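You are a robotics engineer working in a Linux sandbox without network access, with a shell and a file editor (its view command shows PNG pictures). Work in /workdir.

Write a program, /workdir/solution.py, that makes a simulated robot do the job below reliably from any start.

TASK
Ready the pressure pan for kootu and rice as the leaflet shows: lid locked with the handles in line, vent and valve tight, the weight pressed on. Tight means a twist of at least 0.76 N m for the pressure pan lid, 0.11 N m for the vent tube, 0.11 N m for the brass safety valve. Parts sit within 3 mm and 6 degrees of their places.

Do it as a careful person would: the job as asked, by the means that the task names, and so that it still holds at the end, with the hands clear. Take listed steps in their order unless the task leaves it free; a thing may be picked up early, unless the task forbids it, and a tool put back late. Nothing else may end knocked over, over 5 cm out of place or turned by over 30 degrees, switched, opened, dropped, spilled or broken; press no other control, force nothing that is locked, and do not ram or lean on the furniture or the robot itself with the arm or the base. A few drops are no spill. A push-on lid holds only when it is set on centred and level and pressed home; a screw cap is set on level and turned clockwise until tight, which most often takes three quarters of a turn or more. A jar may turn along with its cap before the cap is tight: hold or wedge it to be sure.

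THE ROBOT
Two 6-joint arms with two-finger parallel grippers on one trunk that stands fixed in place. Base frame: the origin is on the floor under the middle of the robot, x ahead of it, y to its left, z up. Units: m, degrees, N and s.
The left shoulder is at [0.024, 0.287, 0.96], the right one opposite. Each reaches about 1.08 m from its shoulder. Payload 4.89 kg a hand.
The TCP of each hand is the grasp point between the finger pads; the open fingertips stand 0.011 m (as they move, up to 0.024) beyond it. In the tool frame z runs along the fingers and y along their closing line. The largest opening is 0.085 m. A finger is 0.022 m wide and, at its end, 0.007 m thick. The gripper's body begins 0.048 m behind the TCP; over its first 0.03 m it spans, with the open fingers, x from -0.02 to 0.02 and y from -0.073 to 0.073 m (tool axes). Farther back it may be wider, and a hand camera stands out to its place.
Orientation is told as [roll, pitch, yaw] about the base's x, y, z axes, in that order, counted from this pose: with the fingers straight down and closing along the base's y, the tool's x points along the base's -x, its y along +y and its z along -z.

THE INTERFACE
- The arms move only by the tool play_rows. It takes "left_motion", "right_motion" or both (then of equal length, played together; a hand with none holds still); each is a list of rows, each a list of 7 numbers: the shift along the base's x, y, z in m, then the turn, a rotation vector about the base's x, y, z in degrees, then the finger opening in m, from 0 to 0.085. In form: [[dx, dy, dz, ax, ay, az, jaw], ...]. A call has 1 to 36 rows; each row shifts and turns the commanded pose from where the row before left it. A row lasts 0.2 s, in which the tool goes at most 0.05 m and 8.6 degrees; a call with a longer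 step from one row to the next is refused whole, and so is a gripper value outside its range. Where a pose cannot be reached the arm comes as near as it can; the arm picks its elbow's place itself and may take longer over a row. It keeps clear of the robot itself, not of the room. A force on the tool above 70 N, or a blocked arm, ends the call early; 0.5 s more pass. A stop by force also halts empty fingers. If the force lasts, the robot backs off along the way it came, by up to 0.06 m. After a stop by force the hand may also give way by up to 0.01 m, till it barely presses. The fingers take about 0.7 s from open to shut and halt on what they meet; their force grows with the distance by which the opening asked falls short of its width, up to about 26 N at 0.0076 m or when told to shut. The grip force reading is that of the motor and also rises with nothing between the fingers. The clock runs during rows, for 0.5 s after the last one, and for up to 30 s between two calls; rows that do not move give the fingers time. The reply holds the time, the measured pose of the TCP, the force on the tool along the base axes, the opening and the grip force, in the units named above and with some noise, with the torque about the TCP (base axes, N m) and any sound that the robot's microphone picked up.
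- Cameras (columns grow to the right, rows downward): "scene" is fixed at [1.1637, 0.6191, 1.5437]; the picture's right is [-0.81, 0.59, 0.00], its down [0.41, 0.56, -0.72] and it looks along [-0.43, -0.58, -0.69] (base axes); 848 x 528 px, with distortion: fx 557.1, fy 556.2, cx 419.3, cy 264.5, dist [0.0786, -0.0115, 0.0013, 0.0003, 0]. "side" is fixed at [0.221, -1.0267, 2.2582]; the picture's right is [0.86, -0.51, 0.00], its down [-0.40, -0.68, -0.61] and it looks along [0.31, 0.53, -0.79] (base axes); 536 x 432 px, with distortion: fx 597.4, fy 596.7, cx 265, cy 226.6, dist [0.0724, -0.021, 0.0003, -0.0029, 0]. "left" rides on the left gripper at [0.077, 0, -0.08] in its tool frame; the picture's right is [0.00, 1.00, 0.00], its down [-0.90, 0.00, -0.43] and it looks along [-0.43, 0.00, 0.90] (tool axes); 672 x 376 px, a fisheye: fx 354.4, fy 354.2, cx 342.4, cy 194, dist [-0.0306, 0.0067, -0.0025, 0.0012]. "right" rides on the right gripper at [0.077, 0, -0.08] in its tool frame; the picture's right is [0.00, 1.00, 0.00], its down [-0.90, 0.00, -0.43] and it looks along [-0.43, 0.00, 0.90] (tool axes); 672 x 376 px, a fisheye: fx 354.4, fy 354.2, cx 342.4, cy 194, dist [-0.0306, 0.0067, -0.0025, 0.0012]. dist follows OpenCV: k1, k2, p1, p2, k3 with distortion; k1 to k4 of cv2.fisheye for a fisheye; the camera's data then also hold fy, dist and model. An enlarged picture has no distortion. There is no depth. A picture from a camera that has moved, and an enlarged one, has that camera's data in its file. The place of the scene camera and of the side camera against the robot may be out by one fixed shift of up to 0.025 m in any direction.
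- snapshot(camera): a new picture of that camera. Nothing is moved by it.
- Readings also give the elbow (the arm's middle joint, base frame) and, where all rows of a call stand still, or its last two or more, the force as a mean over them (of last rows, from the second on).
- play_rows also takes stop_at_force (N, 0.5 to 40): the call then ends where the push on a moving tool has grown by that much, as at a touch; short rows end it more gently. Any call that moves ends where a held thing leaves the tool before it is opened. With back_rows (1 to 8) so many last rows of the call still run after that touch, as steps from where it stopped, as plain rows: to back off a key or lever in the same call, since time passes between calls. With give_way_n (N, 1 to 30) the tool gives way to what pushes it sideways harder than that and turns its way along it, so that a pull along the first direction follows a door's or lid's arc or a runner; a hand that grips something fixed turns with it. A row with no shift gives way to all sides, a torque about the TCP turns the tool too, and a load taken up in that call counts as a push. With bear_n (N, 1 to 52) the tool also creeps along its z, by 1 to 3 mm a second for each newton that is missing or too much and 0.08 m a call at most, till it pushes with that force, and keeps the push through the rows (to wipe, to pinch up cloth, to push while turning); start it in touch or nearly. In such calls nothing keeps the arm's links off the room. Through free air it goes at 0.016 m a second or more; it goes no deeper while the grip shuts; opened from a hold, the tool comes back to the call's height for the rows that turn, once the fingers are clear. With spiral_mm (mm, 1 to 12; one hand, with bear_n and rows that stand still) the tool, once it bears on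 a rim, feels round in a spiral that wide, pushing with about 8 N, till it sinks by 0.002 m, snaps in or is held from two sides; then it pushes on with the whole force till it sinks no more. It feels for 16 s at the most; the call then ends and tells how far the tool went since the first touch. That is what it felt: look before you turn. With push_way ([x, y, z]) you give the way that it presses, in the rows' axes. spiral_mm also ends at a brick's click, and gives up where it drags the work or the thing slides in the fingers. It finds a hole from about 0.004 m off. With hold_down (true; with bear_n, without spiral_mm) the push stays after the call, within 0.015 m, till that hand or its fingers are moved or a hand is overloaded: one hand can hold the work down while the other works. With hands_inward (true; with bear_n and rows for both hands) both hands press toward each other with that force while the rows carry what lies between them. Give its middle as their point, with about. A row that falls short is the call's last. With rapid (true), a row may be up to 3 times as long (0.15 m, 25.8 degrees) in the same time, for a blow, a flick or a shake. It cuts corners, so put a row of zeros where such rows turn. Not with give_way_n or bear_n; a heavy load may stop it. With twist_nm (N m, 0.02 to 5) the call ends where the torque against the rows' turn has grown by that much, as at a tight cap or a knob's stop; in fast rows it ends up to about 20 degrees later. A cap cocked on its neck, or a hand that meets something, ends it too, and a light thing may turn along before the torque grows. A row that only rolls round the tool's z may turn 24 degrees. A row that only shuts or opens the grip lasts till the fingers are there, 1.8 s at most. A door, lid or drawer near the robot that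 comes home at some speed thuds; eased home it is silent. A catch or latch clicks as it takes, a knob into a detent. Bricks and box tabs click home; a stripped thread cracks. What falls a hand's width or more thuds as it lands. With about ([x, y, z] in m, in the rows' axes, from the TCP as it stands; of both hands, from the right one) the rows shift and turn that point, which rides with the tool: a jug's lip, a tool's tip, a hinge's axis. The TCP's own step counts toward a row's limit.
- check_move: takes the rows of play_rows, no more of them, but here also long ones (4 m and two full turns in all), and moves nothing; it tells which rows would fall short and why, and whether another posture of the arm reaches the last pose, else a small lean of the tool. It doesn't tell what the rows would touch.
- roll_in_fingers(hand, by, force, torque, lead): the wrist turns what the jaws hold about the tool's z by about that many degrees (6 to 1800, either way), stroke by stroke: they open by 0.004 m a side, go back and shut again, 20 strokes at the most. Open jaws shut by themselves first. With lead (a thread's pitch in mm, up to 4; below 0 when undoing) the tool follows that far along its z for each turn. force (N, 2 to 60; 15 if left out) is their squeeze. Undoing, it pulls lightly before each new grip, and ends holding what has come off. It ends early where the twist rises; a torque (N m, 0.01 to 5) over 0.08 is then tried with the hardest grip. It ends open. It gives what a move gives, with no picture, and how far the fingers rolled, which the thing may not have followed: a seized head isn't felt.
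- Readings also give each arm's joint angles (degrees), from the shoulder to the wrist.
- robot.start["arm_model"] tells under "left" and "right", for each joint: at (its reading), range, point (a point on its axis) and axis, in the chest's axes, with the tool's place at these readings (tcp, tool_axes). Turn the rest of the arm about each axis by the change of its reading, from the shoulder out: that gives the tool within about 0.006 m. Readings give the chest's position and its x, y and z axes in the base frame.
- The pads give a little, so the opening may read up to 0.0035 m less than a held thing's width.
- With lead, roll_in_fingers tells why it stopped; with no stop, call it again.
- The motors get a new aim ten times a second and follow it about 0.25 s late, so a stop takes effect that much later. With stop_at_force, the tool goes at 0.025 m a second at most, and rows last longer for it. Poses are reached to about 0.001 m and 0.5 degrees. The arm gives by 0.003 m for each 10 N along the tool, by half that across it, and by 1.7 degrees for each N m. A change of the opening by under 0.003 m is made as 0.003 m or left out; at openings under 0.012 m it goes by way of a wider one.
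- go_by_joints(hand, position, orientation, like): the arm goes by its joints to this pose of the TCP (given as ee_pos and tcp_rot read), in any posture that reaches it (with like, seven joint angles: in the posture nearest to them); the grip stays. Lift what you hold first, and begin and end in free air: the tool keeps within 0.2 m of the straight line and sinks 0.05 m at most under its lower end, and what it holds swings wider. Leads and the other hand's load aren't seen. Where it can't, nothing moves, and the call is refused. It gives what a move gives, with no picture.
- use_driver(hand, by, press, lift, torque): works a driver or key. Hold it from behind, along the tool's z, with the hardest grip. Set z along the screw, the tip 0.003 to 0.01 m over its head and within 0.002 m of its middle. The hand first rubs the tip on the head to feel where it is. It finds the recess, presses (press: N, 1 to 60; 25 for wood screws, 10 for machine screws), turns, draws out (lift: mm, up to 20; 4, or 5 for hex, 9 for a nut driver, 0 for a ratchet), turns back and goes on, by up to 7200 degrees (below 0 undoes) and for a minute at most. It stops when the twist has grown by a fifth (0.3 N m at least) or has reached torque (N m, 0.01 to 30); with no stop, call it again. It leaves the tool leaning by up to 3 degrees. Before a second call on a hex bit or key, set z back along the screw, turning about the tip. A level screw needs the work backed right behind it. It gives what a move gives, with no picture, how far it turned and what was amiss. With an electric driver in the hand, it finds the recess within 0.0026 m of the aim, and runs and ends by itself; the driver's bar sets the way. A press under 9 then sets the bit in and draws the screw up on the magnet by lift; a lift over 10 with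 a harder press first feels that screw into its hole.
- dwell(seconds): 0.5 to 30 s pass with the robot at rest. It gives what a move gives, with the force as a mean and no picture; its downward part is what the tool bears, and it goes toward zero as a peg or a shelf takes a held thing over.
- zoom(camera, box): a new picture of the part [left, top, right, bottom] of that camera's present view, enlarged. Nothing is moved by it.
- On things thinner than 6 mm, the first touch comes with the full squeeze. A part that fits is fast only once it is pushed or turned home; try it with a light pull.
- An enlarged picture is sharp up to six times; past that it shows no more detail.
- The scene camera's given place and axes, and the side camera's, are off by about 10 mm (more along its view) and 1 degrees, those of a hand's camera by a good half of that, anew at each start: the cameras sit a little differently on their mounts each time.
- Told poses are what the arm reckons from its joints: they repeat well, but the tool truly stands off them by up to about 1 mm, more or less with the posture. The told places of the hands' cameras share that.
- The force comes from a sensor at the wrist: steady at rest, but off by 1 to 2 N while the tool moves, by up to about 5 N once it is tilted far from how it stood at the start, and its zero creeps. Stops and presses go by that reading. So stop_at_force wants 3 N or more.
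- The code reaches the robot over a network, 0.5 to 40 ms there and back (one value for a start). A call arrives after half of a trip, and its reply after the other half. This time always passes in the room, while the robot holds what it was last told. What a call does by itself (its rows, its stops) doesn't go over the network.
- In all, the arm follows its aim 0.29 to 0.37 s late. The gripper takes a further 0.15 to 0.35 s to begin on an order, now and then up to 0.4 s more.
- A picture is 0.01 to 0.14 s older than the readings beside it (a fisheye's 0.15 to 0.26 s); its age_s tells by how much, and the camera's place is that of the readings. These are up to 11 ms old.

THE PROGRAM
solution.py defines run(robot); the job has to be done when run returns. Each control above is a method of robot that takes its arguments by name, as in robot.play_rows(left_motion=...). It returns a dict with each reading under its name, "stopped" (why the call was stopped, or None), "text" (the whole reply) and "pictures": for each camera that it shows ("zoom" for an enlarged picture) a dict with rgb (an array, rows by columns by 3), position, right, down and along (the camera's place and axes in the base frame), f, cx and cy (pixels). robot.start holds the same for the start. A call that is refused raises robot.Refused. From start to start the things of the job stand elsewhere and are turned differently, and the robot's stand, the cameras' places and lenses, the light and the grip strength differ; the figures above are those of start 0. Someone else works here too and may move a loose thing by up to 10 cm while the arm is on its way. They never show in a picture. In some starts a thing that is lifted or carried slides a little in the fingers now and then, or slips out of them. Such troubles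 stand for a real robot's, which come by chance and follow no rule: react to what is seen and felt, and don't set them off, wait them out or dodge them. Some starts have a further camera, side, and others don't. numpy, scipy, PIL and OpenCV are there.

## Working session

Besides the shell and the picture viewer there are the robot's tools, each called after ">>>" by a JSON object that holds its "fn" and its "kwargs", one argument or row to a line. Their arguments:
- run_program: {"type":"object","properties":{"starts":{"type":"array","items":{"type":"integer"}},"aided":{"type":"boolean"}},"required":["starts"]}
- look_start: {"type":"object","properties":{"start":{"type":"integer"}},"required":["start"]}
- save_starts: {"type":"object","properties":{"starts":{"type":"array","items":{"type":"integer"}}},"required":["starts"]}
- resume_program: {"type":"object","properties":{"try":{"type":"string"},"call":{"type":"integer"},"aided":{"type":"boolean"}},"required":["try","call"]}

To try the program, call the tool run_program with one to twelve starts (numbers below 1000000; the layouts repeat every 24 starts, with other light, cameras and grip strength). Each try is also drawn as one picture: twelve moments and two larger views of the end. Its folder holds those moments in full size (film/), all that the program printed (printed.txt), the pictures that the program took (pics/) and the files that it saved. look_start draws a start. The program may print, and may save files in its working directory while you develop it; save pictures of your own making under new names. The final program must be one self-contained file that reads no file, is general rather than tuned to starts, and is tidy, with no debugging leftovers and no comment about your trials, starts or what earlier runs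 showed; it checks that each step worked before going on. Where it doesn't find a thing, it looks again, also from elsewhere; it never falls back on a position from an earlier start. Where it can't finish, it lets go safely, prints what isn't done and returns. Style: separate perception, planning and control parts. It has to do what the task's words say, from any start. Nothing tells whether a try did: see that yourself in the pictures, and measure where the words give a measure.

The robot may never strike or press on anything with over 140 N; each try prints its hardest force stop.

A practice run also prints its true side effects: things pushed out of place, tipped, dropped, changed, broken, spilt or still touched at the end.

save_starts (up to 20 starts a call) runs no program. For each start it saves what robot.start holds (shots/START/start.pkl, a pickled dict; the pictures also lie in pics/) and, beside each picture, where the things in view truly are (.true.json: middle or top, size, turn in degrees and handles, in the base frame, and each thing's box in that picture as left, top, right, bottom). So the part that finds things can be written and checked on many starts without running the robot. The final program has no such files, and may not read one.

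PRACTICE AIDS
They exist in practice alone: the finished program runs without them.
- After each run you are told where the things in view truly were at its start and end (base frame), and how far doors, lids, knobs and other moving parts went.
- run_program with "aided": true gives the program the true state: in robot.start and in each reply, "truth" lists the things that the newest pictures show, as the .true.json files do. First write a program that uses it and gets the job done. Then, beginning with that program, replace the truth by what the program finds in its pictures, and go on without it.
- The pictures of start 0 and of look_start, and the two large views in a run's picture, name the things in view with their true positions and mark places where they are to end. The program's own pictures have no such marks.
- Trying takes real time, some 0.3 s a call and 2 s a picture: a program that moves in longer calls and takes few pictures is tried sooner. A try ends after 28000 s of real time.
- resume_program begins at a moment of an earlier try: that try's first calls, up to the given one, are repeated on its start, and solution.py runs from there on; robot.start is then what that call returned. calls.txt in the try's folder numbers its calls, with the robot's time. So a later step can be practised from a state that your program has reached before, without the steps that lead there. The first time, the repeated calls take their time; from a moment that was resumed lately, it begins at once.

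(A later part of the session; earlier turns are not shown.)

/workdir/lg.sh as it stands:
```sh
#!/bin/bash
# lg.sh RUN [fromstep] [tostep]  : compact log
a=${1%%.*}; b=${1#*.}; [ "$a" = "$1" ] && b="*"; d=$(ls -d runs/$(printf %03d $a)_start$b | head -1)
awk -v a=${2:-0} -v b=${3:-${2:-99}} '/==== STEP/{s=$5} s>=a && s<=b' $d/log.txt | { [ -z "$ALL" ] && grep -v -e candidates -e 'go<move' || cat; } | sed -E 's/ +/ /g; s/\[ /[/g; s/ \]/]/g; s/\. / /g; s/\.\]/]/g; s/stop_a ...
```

>>> {"fn": "run_program", "kwargs": {
  "starts": [1,6,7,8,9,10,11,13,14,15],
  "aided": true
}}

```text
start 1: the program ran to its end; ended at 630 s after 294 calls; force stops 0; side effects: none; picture: runs/017_start1/film.png
truly, at the start (base frame, m): pressure pan middle [0.862, -0.05, 0.796], turned -180.0 degrees; lifting trivet middle [0.766, -0.283, 0.794], turned -90.0 degrees; rice pan middle [0.758, -0.481, 0.766], turned -90.0 degrees; cabbage pan middle [0.939, -0.299, 0.766], turned -90.0 degrees; flat pan cover middle [0.931, -0.479, 0.755], turned -90.0 degrees; red washer middle [0.737, 0.405, 0.754], turned -90.0 degrees; black washer middle [0.737, 0.265, 0.754], turned -90.0 degrees; pressure pan lid middle [0.897, 0.266, 0.769], turned -90.0 degrees; vent tube middle [0.737, 0.335, 0.765], turned -90.0 degrees; brass safety valve middle [0.737, 0.195, 0.752], turned -90.0 degrees; small whistle weight middle [0.737, 0.125, 0.767], turned -90.0 degrees; teal tray middle [0.845, -0.38, 0.746], turned -90.0 degrees
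truly, at the end (base frame, m): pressure pan middle [0.683, -0.042, 0.796], turned -176.0 degrees; lifting trivet middle [0.752, -0.034, 0.795], turned 4.0 degrees; rice pan middle [0.751, -0.034, 0.774], turned -86.0 degrees; cabbage pan middle [0.75, -0.033, 0.813], turned -85.0 degrees; flat pan cover middle [0.75, -0.033, 0.846], turned -86.0 degrees; red washer middle [0.737, 0.405, 0.754], turned -90.0 degrees; black washer middle [0.737, 0.265, 0.754], turned -90.0 degrees; pressure pan lid middle [0.897, 0.266, 0.769], turned -90.0 degrees; vent tube middle [0.737, 0.335, 0.765], turned -90.0 degrees; brass safety valve middle [0.737, 0.195, 0.752], turned -90.0 degrees; small whistle weight middle [0.737, 0.125, 0.767], turned -90.0 degrees
5@130: Trouble: the cover slipped out of the fingers.
5@165: Trouble: the cover was not found.
5@206: Trouble: the cover was not found.
5@246: Trouble: the cover was not found.
5@291: Trouble: the cover was not found.
5@294: Stopped, since the cover was not found. Not done: the cover on the cabbage pan; the left hand's camera checked | calls 294 pics 106 687s

start 6: the program ran to its end; ended at 738 s after 291 calls; force stops 0; side effects: none; picture: runs/017_start6/film.png
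truly, at the start (base frame, m): pressure pan middle [0.798, 0.04, 0.796], turned -176.0 degrees; lifting trivet middle [0.718, -0.182, 0.794], turned -92.0 degrees; rice pan middle [0.701, -0.38, 0.766], turned -92.0 degrees; cabbage pan middle [0.89, -0.206, 0.766], turned -92.0 degrees; flat pan cover middle [0.874, -0.386, 0.755], turned -92.0 degrees; red washer middle [0.687, 0.505, 0.754], turned -90.0 degrees; black washer middle [0.687, 0.365, 0.754], turned -90.0 degrees; pressure pan lid middle [0.847, 0.366, 0.769], turned -90.0 degrees; vent tube middle [0.687, 0.435, 0.765], turned -90.0 degrees; brass safety valve middle [0.687, 0.295, 0.752], turned -90.0 degrees; small whistle weight middle [0.687, 0.225, 0.767], turned -90.0 degrees; teal tray middle [0.792, -0.283, 0.746], turned -92.0 degrees
truly, at the end (base frame, m): pressure pan middle [0.795, 0.043, 0.796], turned -177.0 degrees; lifting trivet middle [0.862, 0.046, 0.795], turned -178.0 degrees; rice pan middle [0.861, 0.044, 0.774], turned -90.0 degrees; cabbage pan middle [0.861, 0.045, 0.813], turned -90.0 degrees; flat pan cover middle [0.861, 0.044, 0.841], turned -90.0 degrees; red washer middle [0.862, 0.046, 0.884], turned -81.0 degrees; black washer middle [0.912, 0.048, 0.883], turned -35.0 degrees; pressure pan lid middle [0.797, 0.042, 0.87], turned -177.0 degrees; vent tube middle [0.862, 0.046, 0.906], turned -39.0 degrees; brass safety valve middle [0.912, 0.048, 0.892], turned -86.0 degrees; small whistle weight middle [0.862, 0.046, 0.928], turned -34.0 degrees
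8@140: Trouble: the lid slipped out of the fingers.
9@182: The lid is locked with 1.34 N m, 1.2 degrees off the line.
11@222: The vent tube is down on its washer and holds 0.2 N m.
13@264: The safety valve is down on its washer and holds 0.2 N m.
15@291: The pressure pan is ready. | calls 291 pics 79 1885s

start 7: the program ran to its end; ended at 893 s after 350 calls; force stops 0; side effects: none; picture: runs/017_start7/film.png
truly, at the start (base frame, m): pressure pan middle [0.812, -0.05, 0.796], turned -180.0 degrees; lifting trivet middle [0.712, -0.282, 0.794], turned -86.0 degrees; rice pan middle [0.714, -0.48, 0.766], turned -86.0 degrees; cabbage pan middle [0.886, -0.289, 0.766], turned -86.0 degrees; flat pan cover middle [0.887, -0.47, 0.755], turned -86.0 degrees; red washer middle [0.693, 0.415, 0.754], turned -93.0 degrees; black washer middle [0.687, 0.275, 0.754], turned -93.0 degrees; pressure pan lid middle [0.847, 0.268, 0.769], turned -93.0 degrees; vent tube middle [0.69, 0.345, 0.765], turned -93.0 degrees; brass safety valve middle [0.684, 0.205, 0.752], turned -93.0 degrees; small whistle weight middle [0.681, 0.135, 0.767], turned -93.0 degrees; teal tray middle [0.797, 0.27, 0.748], turned -93.0 degrees; teal tray middle [0.796, -0.375, 0.746], turned -86.0 degrees
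truly, at the end (base frame, m): pressure pan middle [0.807, -0.047, 0.796], turned 179.0 degrees; lifting trivet middle [0.874, -0.048, 0.795], turned -1.0 degrees; rice pan middle [0.874, -0.048, 0.774], turned -87.0 degrees; cabbage pan middle [0.873, -0.048, 0.813], turned -86.0 degrees; flat pan cover middle [0.872, -0.048, 0.841], turned -84.0 degrees; red washer middle [0.874, -0.048, 0.884], turned -85.0 degrees; black washer middle [0.924, -0.049, 0.883], turned -57.0 degrees; pressure pan lid middle [0.809, -0.047, 0.87], turned 179.0 degrees; vent tube middle [0.874, -0.048, 0.906], turned -36.0 degrees; brass safety valve middle [0.924, -0.049, 0.892], turned -90.0 degrees; small whistle weight middle [0.874, -0.048, 0.928], turned -51.0 degrees
9@197: The lid is locked with 1.58 N m, 1.9 degrees off the line.
11@235: The vent tube is down on its washer and holds 0.2 N m.
12@272: Trouble: the black washer does not go on.
13@323: The safety valve is down on its washer and holds 0.2 N m.
15@350: The pressure pan is ready. | calls 350 pics 92 2335s

start 8: the program ran to its end; ended at 1125 s after 484 calls; force stops 0; side effects: none; picture: runs/017_start8/film.png
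truly, at the start (base frame, m): pressure pan middle [0.857, -0.013, 0.796], turned -177.0 degrees; lifting trivet middle [0.775, -0.233, 0.794], turned -91.0 degrees; rice pan middle [0.76, -0.431, 0.766], turned -91.0 degrees; cabbage pan middle [0.947, -0.255, 0.766], turned -91.0 degrees; flat pan cover middle [0.933, -0.435, 0.755], turned -91.0 degrees; red washer middle [0.739, 0.448, 0.754], turned -89.0 degrees; black washer middle [0.742, 0.308, 0.754], turned -89.0 degrees; pressure pan lid middle [0.902, 0.311, 0.769], turned -89.0 degrees; vent tube middle [0.74, 0.378, 0.765], turned -89.0 degrees; brass safety valve middle [0.743, 0.238, 0.752], turned -89.0 degrees; small whistle weight middle [0.744, 0.168, 0.767], turned -89.0 degrees; teal tray middle [0.85, -0.333, 0.746], turned -91.0 degrees
truly, at the end (base frame, m): pressure pan middle [0.853, -0.009, 0.796], turned -176.0 degrees; lifting trivet middle [0.919, -0.004, 0.795], turned -177.0 degrees; rice pan middle [0.918, -0.005, 0.774], turned -89.0 degrees; cabbage pan middle [0.917, -0.004, 0.813], turned -89.0 degrees; flat pan cover middle [0.917, -0.004, 0.841], turned -91.0 degrees; red washer middle [0.92, -0.005, 0.884], turned -78.0 degrees; black washer middle [0.97, -0.001, 0.883], turned -35.0 degrees; pressure pan lid middle [0.855, -0.009, 0.87], turned -176.0 degrees; vent tube middle [0.92, -0.005, 0.906], turned -33.0 degrees; brass safety valve middle [0.97, -0.002, 0.892], turned -99.0 degrees; small whistle weight middle [0.92, -0.005, 0.928], turned 42.0 degrees
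5@172: Trouble: the cover does not sit in its place.
5@218: Trouble: the cover caught on its way down.
9@370: The lid is locked with 1.49 N m, 1.2 degrees off the line.
11@412: The vent tube is down on its washer and holds 0.2 N m.
13@456: The safety valve is down on its washer and holds 0.2 N m.
15@484: The pressure pan is ready. | calls 484 pics 115 2278s

start 9: the program ran to its end; ended at 1100 s after 320 calls; force stops 0; side effects: none; picture: runs/017_start9/film.png
truly, at the start (base frame, m): pressure pan middle [0.812, 0.1, 0.796], turned -180.0 degrees; lifting trivet middle [0.713, -0.112, 0.794], turned -92.0 degrees; rice pan middle [0.696, -0.31, 0.766], turned -92.0 degrees; cabbage pan middle [0.885, -0.136, 0.766], turned -92.0 degrees; flat pan cover middle [0.869, -0.316, 0.755], turned -92.0 degrees; red washer middle [0.687, 0.555, 0.754], turned -90.0 degrees; black washer middle [0.687, 0.415, 0.754], turned -90.0 degrees; pressure pan lid middle [0.847, 0.416, 0.769], turned -90.0 degrees; vent tube middle [0.687, 0.485, 0.765], turned -90.0 degrees; brass safety valve middle [0.687, 0.345, 0.752], turned -90.0 degrees; small whistle weight middle [0.687, 0.275, 0.767], turned -90.0 degrees; teal tray middle [0.797, 0.415, 0.748], turned -90.0 degrees; teal tray middle [0.787, -0.213, 0.746], turned -92.0 degrees
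truly, at the end (base frame, m): pressure pan middle [0.81, 0.099, 0.796], turned 179.0 degrees; lifting trivet middle [0.875, 0.097, 0.795], turned 178.0 degrees; rice pan middle [0.876, 0.097, 0.774], turned -95.0 degrees; cabbage pan middle [0.876, 0.098, 0.813], turned -94.0 degrees; flat pan cover middle [0.875, 0.098, 0.841], turned -94.0 degrees; red washer middle [0.876, 0.098, 0.884], turned -96.0 degrees; black washer middle [0.926, 0.096, 0.883], turned -38.0 degrees; pressure pan lid middle [0.812, 0.099, 0.87], turned 179.0 degrees; vent tube middle [0.876, 0.098, 0.906], turned -46.0 degrees; brass safety valve middle [0.926, 0.097, 0.892], turned -99.0 degrees; small whistle weight middle [0.876, 0.098, 0.928], turned -36.0 degrees
9@193: The lid is locked with 1.45 N m, 0.7 degrees off the line.
11@237: Trouble: the vent tube does not come tight.
11@248: The vent tube is down on its washer and holds 0.2 N m.
13@271: Trouble: the safety valve is no longer where it was seen.
13@295: The safety valve is down on its washer and holds 0.2 N m.
15@320: The pressure pan is ready. | calls 320 pics 87 2823s

start 10: the program ran to its end; ended at 810 s after 305 calls; force stops 0; side effects: none; picture: runs/017_start10/film.png
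truly, at the start (base frame, m): pressure pan middle [0.762, -0.1, 0.796], turned -180.0 degrees; lifting trivet middle [0.664, -0.337, 0.794], turned -87.0 degrees; rice pan middle [0.664, -0.535, 0.766], turned -87.0 degrees; cabbage pan middle [0.837, -0.346, 0.766], turned -87.0 degrees; flat pan cover middle [0.837, -0.526, 0.755], turned -87.0 degrees; red washer middle [0.637, 0.355, 0.754], turned -90.0 degrees; black washer middle [0.637, 0.215, 0.754], turned -90.0 degrees; pressure pan lid middle [0.797, 0.216, 0.769], turned -90.0 degrees; vent tube middle [0.637, 0.285, 0.765], turned -90.0 degrees; brass safety valve middle [0.637, 0.145, 0.752], turned -90.0 degrees; small whistle weight middle [0.637, 0.075, 0.767], turned -90.0 degrees; teal tray middle [0.747, -0.431, 0.746], turned -87.0 degrees; teal tray middle [0.747, 0.215, 0.748], turned -90.0 degrees
truly, at the end (base frame, m): pressure pan middle [0.763, -0.095, 0.796], turned 178.0 degrees; lifting trivet middle [0.83, -0.096, 0.795], turned -2.0 degrees; rice pan middle [0.83, -0.098, 0.774], turned -89.0 degrees; cabbage pan middle [0.83, -0.097, 0.813], turned -88.0 degrees; flat pan cover middle [0.829, -0.097, 0.841], turned -89.0 degrees; red washer middle [0.83, -0.097, 0.884], turned -94.0 degrees; black washer middle [0.88, -0.098, 0.883], turned -35.0 degrees; pressure pan lid middle [0.765, -0.095, 0.87], turned 178.0 degrees; vent tube middle [0.83, -0.097, 0.906], turned -51.0 degrees; brass safety valve middle [0.88, -0.098, 0.892], turned -88.0 degrees; small whistle weight middle [0.83, -0.097, 0.928], turned -63.0 degrees; teal tray middle [0.747, -0.431, 0.746], turned -87.0 degrees
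8@145: Trouble: the lid caught on its way down.
9@191: The lid is locked with 1.35 N m, 0.8 degrees off the line.
11@235: The vent tube is down on its washer and holds 0.2 N m.
13@278: The safety valve is down on its washer and holds 0.2 N m.
15@305: The pressure pan is ready. | calls 305 pics 79 2056s

start 11: the program ran to its end; ended at 812 s after 300 calls; force stops 0; side effects: none; picture: runs/017_start11/film.png
truly, at the start (base frame, m): pressure pan middle [0.85, -0.054, 0.796], turned 179.0 degrees; lifting trivet middle [0.752, -0.277, 0.794], turned -91.0 degrees; rice pan middle [0.74, -0.475, 0.766], turned -91.0 degrees; cabbage pan middle [0.925, -0.297, 0.766], turned -91.0 degrees; flat pan cover middle [0.913, -0.477, 0.755], turned -91.0 degrees; red washer middle [0.728, 0.398, 0.754], turned -87.0 degrees; black washer middle [0.734, 0.259, 0.754], turned -87.0 degrees; pressure pan lid middle [0.894, 0.266, 0.769], turned -87.0 degrees; vent tube middle [0.731, 0.329, 0.765], turned -87.0 degrees; brass safety valve middle [0.737, 0.189, 0.752], turned -87.0 degrees; small whistle weight middle [0.74, 0.119, 0.767], turned -87.0 degrees; teal tray middle [0.844, 0.263, 0.748], turned -87.0 degrees; teal tray middle [0.829, -0.376, 0.746], turned -91.0 degrees
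truly, at the end (base frame, m): pressure pan middle [0.849, -0.051, 0.796], turned 179.0 degrees; lifting trivet middle [0.916, -0.053, 0.795], turned 178.0 degrees; rice pan middle [0.916, -0.054, 0.774], turned -92.0 degrees; cabbage pan middle [0.917, -0.054, 0.813], turned -95.0 degrees; flat pan cover middle [0.916, -0.053, 0.841], turned -93.0 degrees; red washer middle [0.916, -0.053, 0.884], turned -32.0 degrees; black washer middle [0.965, -0.053, 0.883], turned -14.0 degrees; pressure pan lid middle [0.851, -0.052, 0.87], turned 179.0 degrees; vent tube middle [0.916, -0.053, 0.906], turned -46.0 degrees; brass safety valve middle [0.966, -0.053, 0.892], turned -33.0 degrees; small whistle weight middle [0.916, -0.053, 0.928], turned 43.0 degrees
9@191: The lid is locked with 1.65 N m, 1.5 degrees off the line.
11@234: The vent tube is down on its washer and holds 0.2 N m.
13@273: The safety valve is down on its washer and holds 0.2 N m.
15@300: The pressure pan is ready. | calls 300 pics 83 1959s

start 13: the program ran to its end; ended at 822 s after 317 calls; force stops 0; side effects: none; picture: runs/017_start13/film.png
truly, at the start (base frame, m): pressure pan middle [0.862, 0.0, 0.796], turned -180.0 degrees; lifting trivet middle [0.77, -0.216, 0.794], turned -89.0 degrees; rice pan middle [0.765, -0.414, 0.766], turned -89.0 degrees; cabbage pan middle [0.943, -0.23, 0.766], turned -89.0 degrees; flat pan cover middle [0.938, -0.41, 0.755], turned -89.0 degrees; red washer middle [0.731, 0.47, 0.754], turned -89.0 degrees; black washer middle [0.733, 0.33, 0.754], turned -89.0 degrees; pressure pan lid middle [0.893, 0.333, 0.769], turned -89.0 degrees; vent tube middle [0.732, 0.4, 0.765], turned -89.0 degrees; brass safety valve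 middle [0.734, 0.26, 0.752], turned -89.0 degrees; small whistle weight middle [0.735, 0.19, 0.767], turned -89.0 degrees; teal tray middle [0.843, 0.331, 0.748], turned -89.0 degrees
truly, at the end (base frame, m): pressure pan middle [0.861, 0.003, 0.796], turned 179.0 degrees; rice pan middle [0.928, 0.002, 0.774], turned -93.0 degrees; cabbage pan middle [0.929, 0.003, 0.813], turned -91.0 degrees; red washer middle [0.927, 0.001, 0.884], turned -79.0 degrees; black washer middle [0.978, 0.002, 0.883], turned -35.0 degrees; pressure pan lid middle [0.863, 0.003, 0.87], turned 179.0 degrees; vent tube middle [0.927, 0.002, 0.906], turned -42.0 degrees; brass safety valve middle [0.977, 0.001, 0.892], turned -102.0 degrees; small whistle weight middle [0.927, 0.002, 0.928], turned 11.0 degrees
1@35: Trouble: the pressure pan was not found.
9@203: The lid is locked with 1.35 N m, 1.1 degrees off the line.
11@246: The vent tube is down on its washer and holds 0.2 N m.
13@289: The safety valve is down on its washer and holds 0.2 N m.
15@317: The pressure pan is ready. | calls 317 pics 88 1927s

start 14: the program ran to its end; ended at 795 s after 310 calls; force stops 0; side effects: none; picture: runs/017_start14/film.png
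truly, at the start (base frame, m): pressure pan middle [0.805, 0.102, 0.796], turned 177.0 degrees; lifting trivet middle [0.719, -0.12, 0.794], turned -92.0 degrees; rice pan middle [0.702, -0.318, 0.766], turned -92.0 degrees; cabbage pan middle [0.891, -0.145, 0.766], turned -92.0 degrees; flat pan cover middle [0.874, -0.324, 0.755], turned -92.0 degrees; red washer middle [0.694, 0.578, 0.754], turned -93.0 degrees; black washer middle [0.687, 0.438, 0.754], turned -93.0 degrees; pressure pan lid middle [0.847, 0.431, 0.769], turned -93.0 degrees; vent tube middle [0.69, 0.508, 0.765], turned -93.0 degrees; brass safety valve middle [0.684, 0.368, 0.752], turned -93.0 degrees; small whistle weight middle [0.68, 0.298, 0.767], turned -93.0 degrees; teal tray middle [0.793, -0.221, 0.746], turned -92.0 degrees; teal tray middle [0.797, 0.433, 0.748], turned -93.0 degrees
truly, at the end (base frame, m): pressure pan middle [0.801, 0.101, 0.796], turned 176.0 degrees; lifting trivet middle [0.868, 0.095, 0.795], turned 175.0 degrees; rice pan middle [0.868, 0.096, 0.774], turned -97.0 degrees; cabbage pan middle [0.868, 0.098, 0.813], turned -97.0 degrees; flat pan cover middle [0.868, 0.098, 0.841], turned -97.0 degrees; red washer middle [0.868, 0.096, 0.884], turned 30.0 degrees; black washer middle [0.918, 0.091, 0.883], turned -40.0 degrees; pressure pan lid middle [0.804, 0.103, 0.87], turned 174.0 degrees; vent tube middle [0.868, 0.096, 0.906], turned -38.0 degrees; brass safety valve middle [0.918, 0.091, 0.892], turned 0.0 degrees; small whistle weight middle [0.868, 0.096, 0.928], turned -38.0 degrees
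9@195: The lid is locked with 1.41 N m, -1.1 degrees off the line.
11@237: The vent tube is down on its washer and holds 0.2 N m.
13@281: The safety valve is down on its washer and holds 0.2 N m.
15@310: The pressure pan is ready. | calls 310 pics 83 1953s

start 15: the program ran to its end; ended at 730 s after 283 calls; force stops 0; side effects: none; picture: runs/017_start15/film.png
truly, at the start (base frame, m): pressure pan middle [0.762, -0.05, 0.796], turned -180.0 degrees; lifting trivet middle [0.661, -0.272, 0.794], turned -89.0 degrees; rice pan middle [0.655, -0.47, 0.766], turned -89.0 degrees; cabbage pan middle [0.834, -0.287, 0.766], turned -89.0 degrees; flat pan cover middle [0.828, -0.467, 0.755], turned -89.0 degrees; red washer middle [0.641, 0.411, 0.754], turned -89.0 degrees; black washer middle [0.644, 0.271, 0.754], turned -89.0 degrees; pressure pan lid middle [0.804, 0.275, 0.769], turned -89.0 degrees; vent tube middle [0.642, 0.341, 0.765], turned -89.0 degrees; brass safety valve middle [0.645, 0.201, 0.752], turned -89.0 degrees; small whistle weight middle [0.647, 0.131, 0.767], turned -89.0 degrees; teal tray middle [0.741, -0.368, 0.746], turned -89.0 degrees
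truly, at the end (base frame, m): pressure pan middle [0.759, -0.047, 0.796], turned 179.0 degrees; lifting trivet middle [0.826, -0.047, 0.795], turned -1.0 degrees; rice pan middle [0.826, -0.048, 0.774], turned -90.0 degrees; cabbage pan middle [0.826, -0.048, 0.813], turned -90.0 degrees; flat pan cover middle [0.826, -0.048, 0.841], turned -90.0 degrees; red washer middle [0.826, -0.048, 0.884], turned 12.0 degrees; black washer middle [0.875, -0.049, 0.883], turned -33.0 degrees; pressure pan lid middle [0.761, -0.047, 0.87], turned 179.0 degrees; vent tube middle [0.826, -0.048, 0.906], turned -39.0 degrees; brass safety valve middle [0.876, -0.048, 0.892], turned -85.0 degrees; small whistle weight middle [0.826, -0.048, 0.928], turned -33.0 degrees; teal tray middle [0.741, -0.368, 0.746], turned -89.0 degrees; second window handle middle [0.639, 0.779, 1.277], turned to 0.0 degrees (shut 0.0, open 90.0)
truly, parts that move: second window handle turns from 0 (shut) to 90 (open) degrees: 0 at the start, 0 to 0 on the way, 0 at the end
9@173: The lid is locked with 1.41 N m, 2.2 degrees off the line.
11@215: The vent tube is down on its washer and holds 0.2 N m.
13@255: The safety valve is down on its washer and holds 0.2 N m.
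15@283: The pressure pan is ready. | calls 283 pics 77 1794s
```

```bash
cd /workdir; ./lg.sh 17.1 4 5 | cut -c1-250 | head -60
```

```text
[84 196s] ==== STEP 4 the cabbage pan on the rice pan
[86 202s] #42 locate CABBAGE 028_zoom [939.9 -298.9 744.9] y0.0 t0.1 e0.96 c0.70 dg [0.2 6.1 0.9] err [0.9 0.1 0.9] 0.0 0.3s
[88 204s] #43 refine CABBAGE 029_right [940 -299 744.8] y0.0 t0.2 e0.82 c0.71 dg [0.1 -0.1 -0.1] err [1 0 0.8] -0.0 0.1s
[88 204s] #44 refine CABBAGE 029_right [939.8 -299.4 744.8] y-0.0 t0.3 e0.80 c0.67 dg [-0.1 -0.4 0] err [0.8 -0.4 0.8] 0.0 0.0s
[89 207s] R lower_to<take {sf: 4.0} [940.1 -363.4 799.3] [0 -0.2 0] w22.4 F [0.2 -0.1 0.8] 
[90 208s] R shut<take [939.8 -363.3 800.2] [0 -0.2 0.1] w4.0 F [0.1 0 1.2] 
[91 210s] R go<rise [939.8 -363.6 824.4] [0 -0.4 0] w4.0 F [0 0.1 -2.7] => CABBAGE[940 -300 766] y-90 t2
[93 215s] #45 held_pose CABBAGE 030_right [777.1 -31.3 861.5] y-1.8 t6.2 e0.76 c0.66 dg [0.5 -4.3 -8.5] err [1.1 -1.3 0.5] 0.0 0.1s
[93 215s] #46 locate PAN 030_right [777.4 -28.7 740.6] y178.3 t0.1 e0.88 c0.47 dg [-0.3 -0.9 0.6] err [-0.2 -0.6 0.6] -0.7 0.1s
[94 217s] R go<set_down [775.8 -88.4 925.7] [0 0.6 -1.6] w4.8 F [0.2 -0.3 -2.8] => CABBAGE[776 -27 861] y-91 t6
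[95 220s] R lower_to<set_down {sf: 6.5} [775.5 -88.1 870.6] [0 0.6 -1.6] w4.8 F [0 -0.2 -2.4] => CABBAGE[776 -26 806] y-91 t6
[96 223s] R lower_to<set_down {sf: 5.5} [775.4 -88.7 856] [0.1 0.6 -1.6] w4.4 F [-0.2 -0.1 -2.4] => CABBAGE[776 -26 795] y-91 t3
[97 224s] R open<leave [775.7 -88.5 855.5] [0.1 0.6 -1.6] w12.8 F [0.1 -0.2 -0.5] => CABBAGE[777 -26 791] y-91 t0
[98 226s] R go<back_out_of_pan [775.9 -88.3 890.1] [0 0.6 -1.6] w12.8 F [0 0.1 0.3] 
[99 228s] R go<back_out_of_pan [775.7 -88.2 900.2] [-0.2 -0.1 -1.6] w12.8 F [-0.1 0.3 -0.1] 
[101 230s] #47 locate PAN 031_zoom [777.5 -27.8 742.6] y178.2 t0.1 e0.78 c0.86 dg [-0.2 0 2.6] err [-0.1 0.3 2.6] -0.8 0.6s
[103 236s] #48 locate CABBAGE 032_zoom [777.6 -25.5 791.5] y-1.8 t0.0 e1.00 c0.65 dg [0.4 1.6 0.5] err [0.6 0.5 0.5] 0.0 0.2s
[103 236s] #49 locate PAN 032_zoom [778.4 -28 740.5] y177.9 t0.0 e0.47 c0.86 dg [0.7 -0.1 0.5] err [0.8 0.2 0.5] -1.1 0.1s
[103 236s] ==== STEP 5 the cover on the cabbage pan
[105 242s] #50 locate COVER 033_zoom [1065.7 -42.3 740] y0.0 t0.0 e0.09 c0.56 dg [18 16.1 -4] err [134.7 436.7 -4] 0.0 0.2s
[109 249s] #53 locate COVER 035_zoom [932.6 -479.1 744] y-0.0 t0.0 e0.90 c0.92 dg [3.7 -6.3 0] err [1.6 -0.1 0] 0.0 0.2s
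[111 251s] #54 refine COVER 036_right [932.5 -479.1 744.2] y0.0 t0.1 e0.84 c0.92 dg [-0.1 0 0.1] err [1.5 -0.1 0.2] 0.0 0.1s
[111 251s] #55 refine COVER 036_right [932.1 -479.4 744.9] y0.0 t0.1 e0.87 c0.92 dg [-0.4 -0.3 0.8] err [1.1 -0.4 0.9] 0.0 0.0s
[112 253s] R lower_to<take {sf: 4.0} [933.3 -479.5 779.1] [0.2 0.1 0.1] w36.4 F [0.1 -0.1 0.6] 
[113 255s] R shut<take [933.3 -479.5 779.2] [0.2 0.1 0.1] w18.0 F [0.2 -0.2 0.7] 
[114 257s] R go<rise [933.4 -479.6 804.3] [0.2 0.1 0.1] w18.0 F [0.1 -0.2 -0.2] => COVER[931 -479 769] y-90 t0
[116 262s] #56 held_pose COVER 037_right [776 -24.6 870.8] y-1.6 t0.1 e0.80 c0.79 dg [-0.2 0.3 1.1] err [1 0.4 0.8] 0.0 0.1s
[116 262s] #57 locate PAN 037_right [777.7 -27.9 740.7] y178.2 t0.0 e0.87 c0.48 dg [-0 -0 0.7] err [0.1 0.2 0.7] -0.8 0.1s
[117 264s] R go<set_down [778.5 -25.7 904.6] [0.2 0 -1.6] w18.0 F [0.2 -0.3 -0.3] => COVER[776 -26 870] y-91 t0
[118 266s] R lower_to<set_down {sf: 5.0} [778 -26.2 873.9] [0.2 0.1 -1.6] w18.0 F [0.4 0.1 1.2] => COVER[775 -26 838.5] y-91 t1
[119 268s] R lower_to<set_down {sf: 4.0} [778.2 -25.9 870] [0.2 0 -1.6] w18.0 F [0 -0.2 1.7] {stopped: touch} => COVER[775 -26 834.5] y-91 t4
[120 270s] R open<leave [778.1 -25.9 870] [0.2 0 -2.1] w30.0 F [0.1 -0 0.7] 
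[121 271s] R go<back_out_of_pan [778 -26.1 889.9] [0.2 0 -2.1] w30.0 F [0.5 0.2 0.2] 
[122 273s] R go<back_out_of_pan [777.8 -26.2 899.9] [0.2 0 -2.1] w30.0 F [0.1 -0 0.3] 
[124 275s] #58 locate PAN 038_zoom [777.5 -27.7 742.6] y178.2 t0.1 e0.79 c0.86 dg [-0.2 0.2 2.6] err [-0.1 0.5 2.6] -0.8 0.6s
[126 280s] #59 locate COVER 039_zoom [774.8 -25.6 834.2] y-1.8 t0.0 e0.77 c0.92 dg [-2.1 -0.4 4.2] err [-0.2 0.4 -0.3] -0.0 0.2s
[126 280s] #60 locate PAN 039_zoom [778.4 -28 740.4] y177.9 t0.0 e0.46 c0.86 dg [0.7 -0.3 0.4] err [0.8 0.2 0.4] -1.1 0.2s
[128 288s] R lower_to<take {sf: 4.0} [774.6 -25 870] [-0.1 0 -2.5] w29.6 F [0.6 -0.8 0.5] 
[129 290s] R shut<take [774.6 -25 869.9] [-0.1 0 -2.1] w18.0 F [0.4 -0.3 0.5] => COVER[776 -25 834.5] y-92 t4
[130 292s] R go<rise [774.3 -25.1 895.2] [-0.1 0 -2.1] w0.0 F [0.5 0 -0] {stopped: stopped in row 5 (right hand): the held thing left the tool; the commanded pose is now the measured one} 
[130 292s] !!! Trouble: the cover slipped out of the fingers.
[131 293s] R open<recover [774.3 -25.1 895.2] [-0.1 0 -2.1] w12.8 F [0.7 0 0] 
[132 295s] R go<rise [774.4 -25.3 935.2] [-0.1 0 -2.1] w12.8 F [0.3 -0 0.6] 
[134 297s] #61 locate PAN 040_zoom [777.4 -27.7 742.7] y178.2 t0.1 e0.78 c0.86 dg [-0.3 0 2.7] err [-0.2 0.5 2.7] -0.8 0.8s
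[138 305s] #62 locate PAN 042_zoom [777.6 -27.6 742.7] y178.2 t0.1 e0.78 c0.86 dg [-0.1 0.1 2.7] err [-0 0.6 2.7] -0.8 1.0s
[141 314s] R lower_to<hold_pan {sf: 6} [549.2 -20.5 834.7] [0 -70 -1.9] w60.4 F [0.9 0.4 -1.4] 
[142 315s] R shut<hold_pan [549.2 -20.7 834.8] [0 -70 -2] w31.6 F [0.7 0 -1.1] => PAN[777.6 -28.3 740] y178 t0 TRIVET[778 -27 745] y-3 t0 RICE[777 -27 752] y-92 t0
[143 317s] R go<slide_pan [535.6 -29.6 834.5] [0.1 -70 -1.2] w31.6 F [4.5 2.4 -1.7] => PAN[764.6 -30 740] y180 t0 TRIVET[766 -28 745] y0 t0 RICE[766 -28 752] y-90 t0 CABBAGE[765 -27 791] y-89 t0 COVER[764 -26 834.5] y-90 t4
[144 319s] R open<slide_pan [535.6 -29.6 834.5] [0.1 -70 -1.2] w60.4 F [0.7 0.4 -1.9] 
[145 321s] R go<slide_pan [534.1 -30.3 924.4] [0.1 -70 -2.2] w60.4 F [0.6 0.4 -1.8] 
[147 325s] #63 locate PAN 044_zoom [764.6 -29.6 742.8] y179.3 t0.1 e0.78 c0.86 dg [0.3 3.3 2.8] err [-0 0.4 2.8] -0.7 0.8s
[151 335s] #66 locate COVER 046_zoom [848.2 68.6 744] y-120.0 t0.0 e0.04 c0.17 dg [-7.6 -18.2 0] err [84.2 94.6 -90.5] 0.0 0.3s
[153 340s] #67 locate COVER 047_zoom [881.4 48.1 744] y-0.0 t0.0 e0.08 c0.58 dg [0.1 14.8 -0] err [117.4 74.1 -90.5] -0.0 0.3s
[159 352s] #72 locate COVER 050_zoom [886.4 -29.2 740] y-0.0 t0.0 e0.09 c0.92 dg [-12 5.8 -4] err [122.4 -3.2 -94.5] 0.0 0.3s
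[161 354s] #73 locate COVER 051_zoom [849.8 -62.6 744] y-0.0 t0.0 e0.05 c0.92 dg [-18 17.6 -0] err [85.8 -36.6 -90.5] -0.0 0.2s
[165 363s] #76 locate COVER 053_zoom [853.8 20.5 740] y-0.0 t0.0 e0.04 c0.92 dg [3.3 -16 -4] err [89.8 46.5 -94.5] 0.0 0.2s
[165 363s] !!! Trouble: the cover was not found.
[166 365s] R go<rise [835.7 28.8 914.8] [-0.2 0.2 0.3] w85.2 F [0 0.2 0.4] 
[168 368s] #77 locate PAN 054_zoom [764.1 -29.7 742.7] y179.4 t0.1 e0.79 c0.86 dg [-0.6 0 2.7] err [-0.5 0.3 2.7] -0.6 0.5s
[172 376s] #78 locate PAN 056_zoom [764.6 -29.6 742.8] y179.3 t0.1 e0.74 c0.86 dg [0.2 0.2 2.8] err [-0 0.4 2.8] -0.7 0.8s
```

```bash
cd /workdir && ./lg.sh 17.8 4 5 | grep -v "locate PAN" | cut -c1-200 | head -90
```

```text
[74 168s] ==== STEP 4 the cabbage pan on the rice pan
[76 174s] #41 locate CABBAGE 026_zoom [947.6 -254.9 744.9] y0.0 t0.0 e0.89 c0.81 dg [5.6 0.7 0.9] err [0.6 0.1 0.9] -0.0 0.3s
[78 176s] #42 refine CABBAGE 027_right [947.8 -254.9 744.7] y0.0 t0.1 e0.71 c0.81 dg [0.2 -0 -0.1] err [0.8 0.1 0.7] -0.0 0.1s
[78 176s] #43 refine CABBAGE 027_right [947.9 -255.5 745] y-0.0 t0.3 e0.74 c0.79 dg [0 -0.6 0.3] err [0.9 -0.5 1] -0.0 0.0s
[79 179s] R lower_to<take {sf: 4.0} [948 -319.4 799.8] [-0.2 0.1 0.1] w21.8 F [-0.4 -0.1 0.6] 
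[80 180s] R shut<take [947.9 -319.4 799.7] [-0.2 0.1 0.1] w3.9 F [-0.9 -0.3 1.2] => CABBAGE[948 -255 744] y-92 t0
[81 182s] R go<rise [947.6 -319.7 824.4] [-0.2 0 0.1] w3.9 F [-0.1 -0.7 -2.8] => CABBAGE[948 -256 767] y-92 t2
[83 187s] #44 held_pose CABBAGE 028_right [802.4 13.8 867] y0.9 t1.4 e0.70 c0.76 dg [1.6 -0.4 -3] err [1.4 -0.2 -0] 0.0 2.2s
[84 191s] R go<set_down [801.4 -49.2 925.1] [-0.9 0.3 1.5] w3.9 F [0.2 0 -1.7] => CABBAGE[800 14 866] y-90 t2
[85 194s] R lower_to<set_down {sf: 6.5} [800.9 -49.9 861.5] [-0.8 0.3 1.5] w3.9 F [0.7 -0.6 -1.3] => CABBAGE[799 13 803] y-90 t2
[86 197s] R lower_to<set_down {sf: 5.5} [800.9 -49.8 846.8] [-0.4 0.2 1.5] w3.9 F [-0.5 -0.5 0.7] => CABBAGE[799 14 791] y-90 t0
[87 199s] R open<leave [801.2 -49.6 846.1] [-0.6 0.7 1.5] w12.9 F [-0.1 0 1.6] => TRIVET[801 14 745] y-178 t0 RICE[801 13 752] y-90 t0
[88 201s] R go<back_out_of_pan [800.8 -49.6 890.4] [-0.6 0.7 1.5] w12.9 F [-0.5 -0.3 1] 
[89 202s] R go<back_out_of_pan [801.7 -49.3 899.5] [-0.1 -0.3 1.5] w12.9 F [-0.3 -0 0.5] 
[93 210s] #47 locate CABBAGE 030_zoom [799.9 13.8 791.7] y1.8 t0.0 e1.00 c0.78 dg [-0.8 0.5 0.7] err [0.9 -0.2 0.7] -0.0 0.4s
[93 210s] ==== STEP 5 the cover on the cabbage pan
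[95 216s] #49 locate COVER 031_zoom [935.6 -434.9 743.2] y0.0 t0.1 e0.73 c0.92 dg [3 1.6 -0.8] err [2.6 0.1 -0.8] -0.0 0.3s
[97 218s] #50 refine COVER 032_right [935.6 -435 743.2] y-0.0 t0.1 e0.62 c0.92 dg [0 -0 -0.1] err [2.6 0 -0.8] 0.0 0.1s
[97 218s] #51 refine COVER 032_right [934.6 -435 744.8] y-0.0 t0.1 e0.76 c0.92 dg [-1 0 1.6] err [1.6 0 0.8] -0.0 0.0s
[98 220s] R lower_to<take {sf: 4.0} [935.6 -434.8 779.1] [-0.4 0.1 0] w35.9 F [0.3 0.3 1.5] 
[99 221s] R shut<take [935.6 -434.9 779.1] [-0.4 0.1 0] w17.9 F [-0 0 1.6] => COVER[933 -435 744] y-91 t0
[100 223s] R go<rise [935.5 -434.8 803.7] [-0.4 0.1 0] w17.9 F [0.1 -0.4 0] => COVER[933 -435 769] y-91 t0
[102 228s] #52 held_pose COVER 033_right [798.4 15 872.2] y1.8 t0.4 e0.76 c0.89 dg [-1.5 -0.3 1.8] err [1.4 -0 1.2] -0.0 0.1s
[103 230s] R go<set_down [800.2 14.2 906.2] [-0.4 -0.1 1.8] w17.9 F [0.2 -0.4 0.4] => COVER[798 14 871] y-89 t0
[104 232s] R lower_to<set_down {sf: 5.0} [801.3 14.2 873.7] [-0.4 0 1.8] w17.9 F [0.4 -0.1 1.7] => COVER[799 14 838.5] y-90 t1
[105 234s] R lower_to<set_down {sf: 4.0} [801.7 14.1 869.9] [-0.4 0 1.8] w17.9 F [0.4 0 0.9] {stopped: touch} => COVER[799 14 834.5] y-90 t4
[106 235s] R open<leave [801.7 14.1 869.9] [-0.4 0 1.8] w29.6 F [0.3 -0.2 0.8] 
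[107 237s] R go<back_out_of_pan [801.2 13.8 890.1] [-0.4 0 1.8] w29.6 F [-0 -0.2 0.4] 
[108 238s] R go<back_out_of_pan [802.1 14.5 899.6] [-0.4 0 1.8] w29.6 F [-0.1 0.1 1] 
[112 246s] #55 locate COVER 035_zoom [797.8 14.2 834.6] y1.7 t0.0 e0.77 c0.92 dg [-1.2 0.2 4.6] err [-1.2 0.2 0.1] 0.0 0.2s
[114 254s] R lower_to<take {sf: 4.0} [796.7 15.1 869.5] [0 0.2 1.6] w30.4 F [-0.1 -0.6 1.1] 
[115 256s] R shut<take [796.7 15.1 869.6] [0 0.2 1.6] w17.9 F [0.2 -0.5 1.1] => CABBAGE[799 14 791] y-91 t0 COVER[799 15 834.5] y-90 t4
[116 257s] R go<rise [796.5 14.9 894.4] [0 0.2 1.6] w17.9 F [-0.2 -0.5 -0.1] => COVER[799 15 859.5] y-90 t4
[118 259s] #57 held_pose COVER 036_right [801.2 13.3 871.1] y1.7 t6.1 e0.79 c0.91 dg [2.6 -0.1 1.5] err [0.2 -0.7 0.6] -0.0 1.1s
[119 261s] R go<set_down [793.2 14.7 905.4] [-0.2 -6.1 1.6] w17.9 F [0.2 -0.2 0.3] => COVER[798 15 871.5] y-90 t2
[120 263s] R lower_to<set_down {sf: 5.0} [792.3 13.6 872.6] [-0.1 -6 1.6] w17.9 F [-0.3 0.1 1.7] => COVER[797 14 838.5] y-90 t1
[121 265s] R lower_to<set_down {sf: 4.0} [792.4 13.5 869.8] [-0.2 -6 1.6] w17.9 F [-0.8 -0.1 0.9] {stopped: touch} => RICE[800 13 752] y-90 t0 COVER[797 14 835.5] y-90 t4
[122 266s] R open<leave [792.5 13.6 870] [-0.1 -5.9 1.6] w29.6 F [-0.2 -0.2 1.3] => RICE[801 13 752] y-90 t0 COVER[797 14 834.5] y-90 t5
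[123 268s] R go<back_out_of_pan [793.2 14.1 889.7] [-0.1 -5.9 1.6] w29.6 F [-0.7 0 0.9] 
[124 269s] R go<back_out_of_pan [792 13.2 900.1] [0.1 0.1 1.6] w29.6 F [-0.2 -1 0.9] 
[128 277s] #60 locate COVER 038_zoom [795.8 14 834.5] y1.7 t0.0 e0.77 c0.92 dg [-3.2 0 4.5] err [-1.2 0 0] -0.0 0.2s
[130 285s] R lower_to<take {sf: 4.0} [795.1 14.2 869.8] [0.1 0 1.3] w30.4 F [0.1 -0.5 1.2] 
[131 286s] R shut<take [795.1 14.3 869.9] [0.1 0 1.8] w17.9 F [0.4 -0.3 1.1] => RICE[800 13 752] y-90 t0 COVER[797 15 834.5] y-90 t5
[132 288s] R go<rise [795 14.2 894.4] [0.1 0 1.8] w17.9 F [-0.1 -0.3 0.5] => COVER[797 15 859.5] y-90 t5
[134 290s] #62 held_pose COVER 039_right [801.2 14.5 871.5] y1.7 t6.0 e0.75 c0.91 dg [1.9 -0 1.5] err [0.2 -0.5 1] 0.0 0.5s
[135 292s] R go<set_down [794.1 13.7 906.1] [0.1 -5.7 1.7] w17.9 F [-0 -0.1 0.6] => COVER[798 14 871.5] y-90 t1
[136 294s] R lower_to<set_down {sf: 5.0} [793 13.9 872] [0.2 -5.8 1.7] w17.9 F [0.1 -0.4 1.4] => COVER[797 14 837.5] y-90 t2
[137 296s] R lower_to<set_down {sf: 4.0} [793.5 14 869.4] [0.3 -5.9 1.7] w17.9 F [0.7 -0.1 1.3] {stopped: touch} => COVER[798 14 835.5] y-90 t4
[138 297s] R open<leave [793.5 14.1 869.4] [0.3 -5.9 1.7] w29.6 F [0.4 0 1] => COVER[798 15 834.5] y-90 t4
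[139 299s] R go<back_out_of_pan [793.2 13.8 890.3] [0.3 -5.9 1.7] w29.6 F [-0 -0.4 0.7] 
[140 300s] R go<back_out_of_pan [794.4 14.3 899.8] [-0.5 0 1.8] w29.6 F [0 -0.2 0.3] 
[144 308s] #65 locate COVER 041_zoom [796.9 14.3 835.4] y1.7 t0.0 e0.71 c0.92 dg [-2.2 0.6 5.4] err [-1.1 -0.7 0.9] -0.0 0.2s
[146 316s] R lower_to<take {sf: 4.0} [796 14.6 870.8] [0 0.4 1.8] w30.0 F [-0.7 -0.3 1.5] 
[147 318s] R shut<take [796.1 14.7 870.9] [0.1 0.4 1.8] w17.9 F [-0.3 -0.3 1.5] 
[148 319s] R go<rise [796.1 14.6 896] [0 0.4 1.8] w17.9 F [-0.3 -0.2 -0.1] => COVER[797 15 860.5] y-90 t4
[150 320s] #67 held_pose COVER 042_right [800.2 13.6 870.7] y1.7 t6.1 e0.81 c0.91 dg [1.5 -0.2 1] err [0.2 -0.4 1.2] 0.0 0.4s
[151 322s] R go<set_down [794.8 13.4 905.3] [0.4 -5.7 1.7] w17.9 F [0.5 -0 0.8] => COVER[799 14 869.5] y-90 t2
[152 325s] R lower_to<set_down {sf: 5.0} [793.3 13.7 874.4] [0.4 -5.5 1.7] w17.9 F [0.1 0.5 2.3] => COVER[797 14 838.5] y-90 t1
[153 326s] R lower_to<set_down {sf: 4.0} [793.9 14.4 870.3] [0.4 -5.6 1.7] w17.9 F [-0.1 0.4 2.2] {stopped: touch} => COVER[798 15 835.5] y-90 t4
[154 328s] R open<leave [793.9 14.4 870.2] [0.4 -5.6 1.7] w29.6 F [-0.3 0.3 1.6] => COVER[798 15 834.5] y-90 t4
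[155 330s] R go<back_out_of_pan [793.6 14 890.3] [0.4 -5.6 1.7] w29.6 F [-0.8 0.3 0.8] 
[156 331s] R go<back_out_of_pan [794.4 14.3 900.1] [0 -0.3 1.8] w29.6 F [-0.6 -0.3 0.3] 
[160 338s] #70 locate COVER 044_zoom [796.4 14.7 834.9] y1.7 t0.0 e0.77 c0.92 dg [-2.8 0.9 4.9] err [-1.6 -0.3 0.4] -0.0 0.2s
[162 346s] R lower_to<take {sf: 4.0} [796.1 15 869.8] [0 0.4 1.4] w30.0 F [-0.5 -0.4 1.2] 
[163 348s] R shut<take [796.1 15 869.9] [0 0.4 1.9] w17.9 F [-0.1 -0.3 1.3] 
[164 350s] R go<rise [795.5 14.6 894.8] [0 0.4 1.9] w17.9 F [-0.2 -0.4 0.3] => COVER[797 15 860.5] y-90 t4
[166 351s] #72 held_pose COVER 045_right [801.4 13.5 870.8] y1.7 t6.3 e0.80 c0.91 dg [1.9 -0.2 1.6] err [0.4 -0.5 0.3] -0.0 0.8s
[167 354s] R go<set_down [793.9 14.4 905.4] [-0.3 -5.8 1.9] w17.9 F [0.1 -0.2 1.1] => COVER[798 15 871.5] y-90 t2
[168 356s] R lower_to<set_down {sf: 5.0} [794 13.5 872] [0 -6 1.9] w17.9 F [-0.2 1 0.8] => COVER[798 14 837.5] y-90 t2
[169 358s] R lower_to<set_down {sf: 4.0} [793.5 14.2 869.7] [0 -6.1 1.9] w17.9 F [0.2 -0.4 0.6] {stopped: touch} => COVER[797 14 835.5] y-90 t4
[170 359s] R open<leave [793.5 14.2 869.7] [0 -6.1 1.9] w29.6 F [0.1 -0.2 1] => COVER[797 14 834.5] y-90 t4
[171 361s] R go<back_out_of_pan [793.9 14 890.3] [0 -6.1 1.9] w29.6 F [-0.8 -0.2 1.2] 
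[172 362s] R go<back_out_of_pan [792.9 14.5 899.7] [-0.2 0 1.4] w29.6 F [-0.1 -0.7 0.8] 
[172 362s] !!! Trouble: the cover does not sit in its place.
[173 364s] R go<rise [792.8 14.5 940.1] [-0.2 0 1.4] w29.6 F [-0.1 -0.6 0.9] 
[177 371s] #75 locate COVER 047_zoom [796.1 14.4 834.9] y1.7 t0.0 e0.76 c0.92 dg [-3.1 0.6 4.9] err [-0.9 0.4 0.4] -0.0 0.2s
[179 379s] R lower_to<take {sf: 4.0} [795.5 14.8 869.8] [0.1 -0.2 1.6] w30.4 F [0 -0.7 1.4] 
[180 381s] R shut<take [795.5 14.8 870] [0.2 -0.2 1.6] w17.9 F [-0.3 -0.5 1.9] => COVER[798 15 834.5] y-91 t4
[181 382s] R go<rise [795.4 14.8 894.9] [0.2 -0.2 1.6] w17.9 F [-0.3 -0.2 0.4] => COVER[797 15 860.5] y-91 t4
[183 384s] #77 held_pose COVER 048_right [801.6 13.5 871.5] y1.7 t6.2 e0.79 c0.91 dg [1.8 -0.2 1.4] err [-0.4 -0.5 1] 0.0 0.3s
[184 386s] R go<set_down [793.7 13.1 905.7] [0.4 -6.2 1.6] w17.9 F [-0.3 -0.6 0.3] => COVER[798 14 870.5] y-91 t2
[185 388s] R lower_to<set_down {sf: 5.0} [793.5 14.2 873.2] [0.4 -6.1 1.6] w17.9 F [0 0 1.8] => COVER[798 15 838.5] y-91 t1
[186 390s] R lower_to<set_down {sf: 4.0} [793.5 14.2 869.6] [0.4 -6.1 1.6] w17.9 F [0 -0.6 2.4] {stopped: touch} => COVER[798 15 834.5] y-91 t4
[187 391s] R open<leave [793.5 14 869.4] [0 -6.3 1.6] w29.6 F [-0.6 -0.1 1.6] 
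[188 393s] R go<back_out_of_pan [793.2 13.8 890.2] [0 -6.3 1.6] w29.6 F [-0.4 -0.4 0.9] 
[189 394s] R go<back_out_of_pan [793.3 13.7 899.4] [0.3 0 1.6] w29.6 F [-0.9 -0.3 0.6] 
[193 402s] #80 locate COVER 050_zoom [796.8 14.5 835.6] y1.7 t0.0 e0.72 c0.92 dg [-2.2 0.6 5.6] err [-1.2 -0.5 1.1] -0.0 0.2s
[195 410s] R lower_to<take {sf: 4.0} [795.7 14.5 870.9] [-0.1 -0.2 1.5] w30.0 F [0 -0.1 1.8] 
[196 411s] R shut<take [795.7 14.6 871] [0 -0.2 1.5] w17.9 F [0.4 -0.1 1.5] 
[197 413s] R go<rise [795.9 14.5 895.6] [-0.1 -0.2 1.5] w17.9 F [0 -0.4 -0.1] => COVER[798 15 859.5] y-91 t4
```

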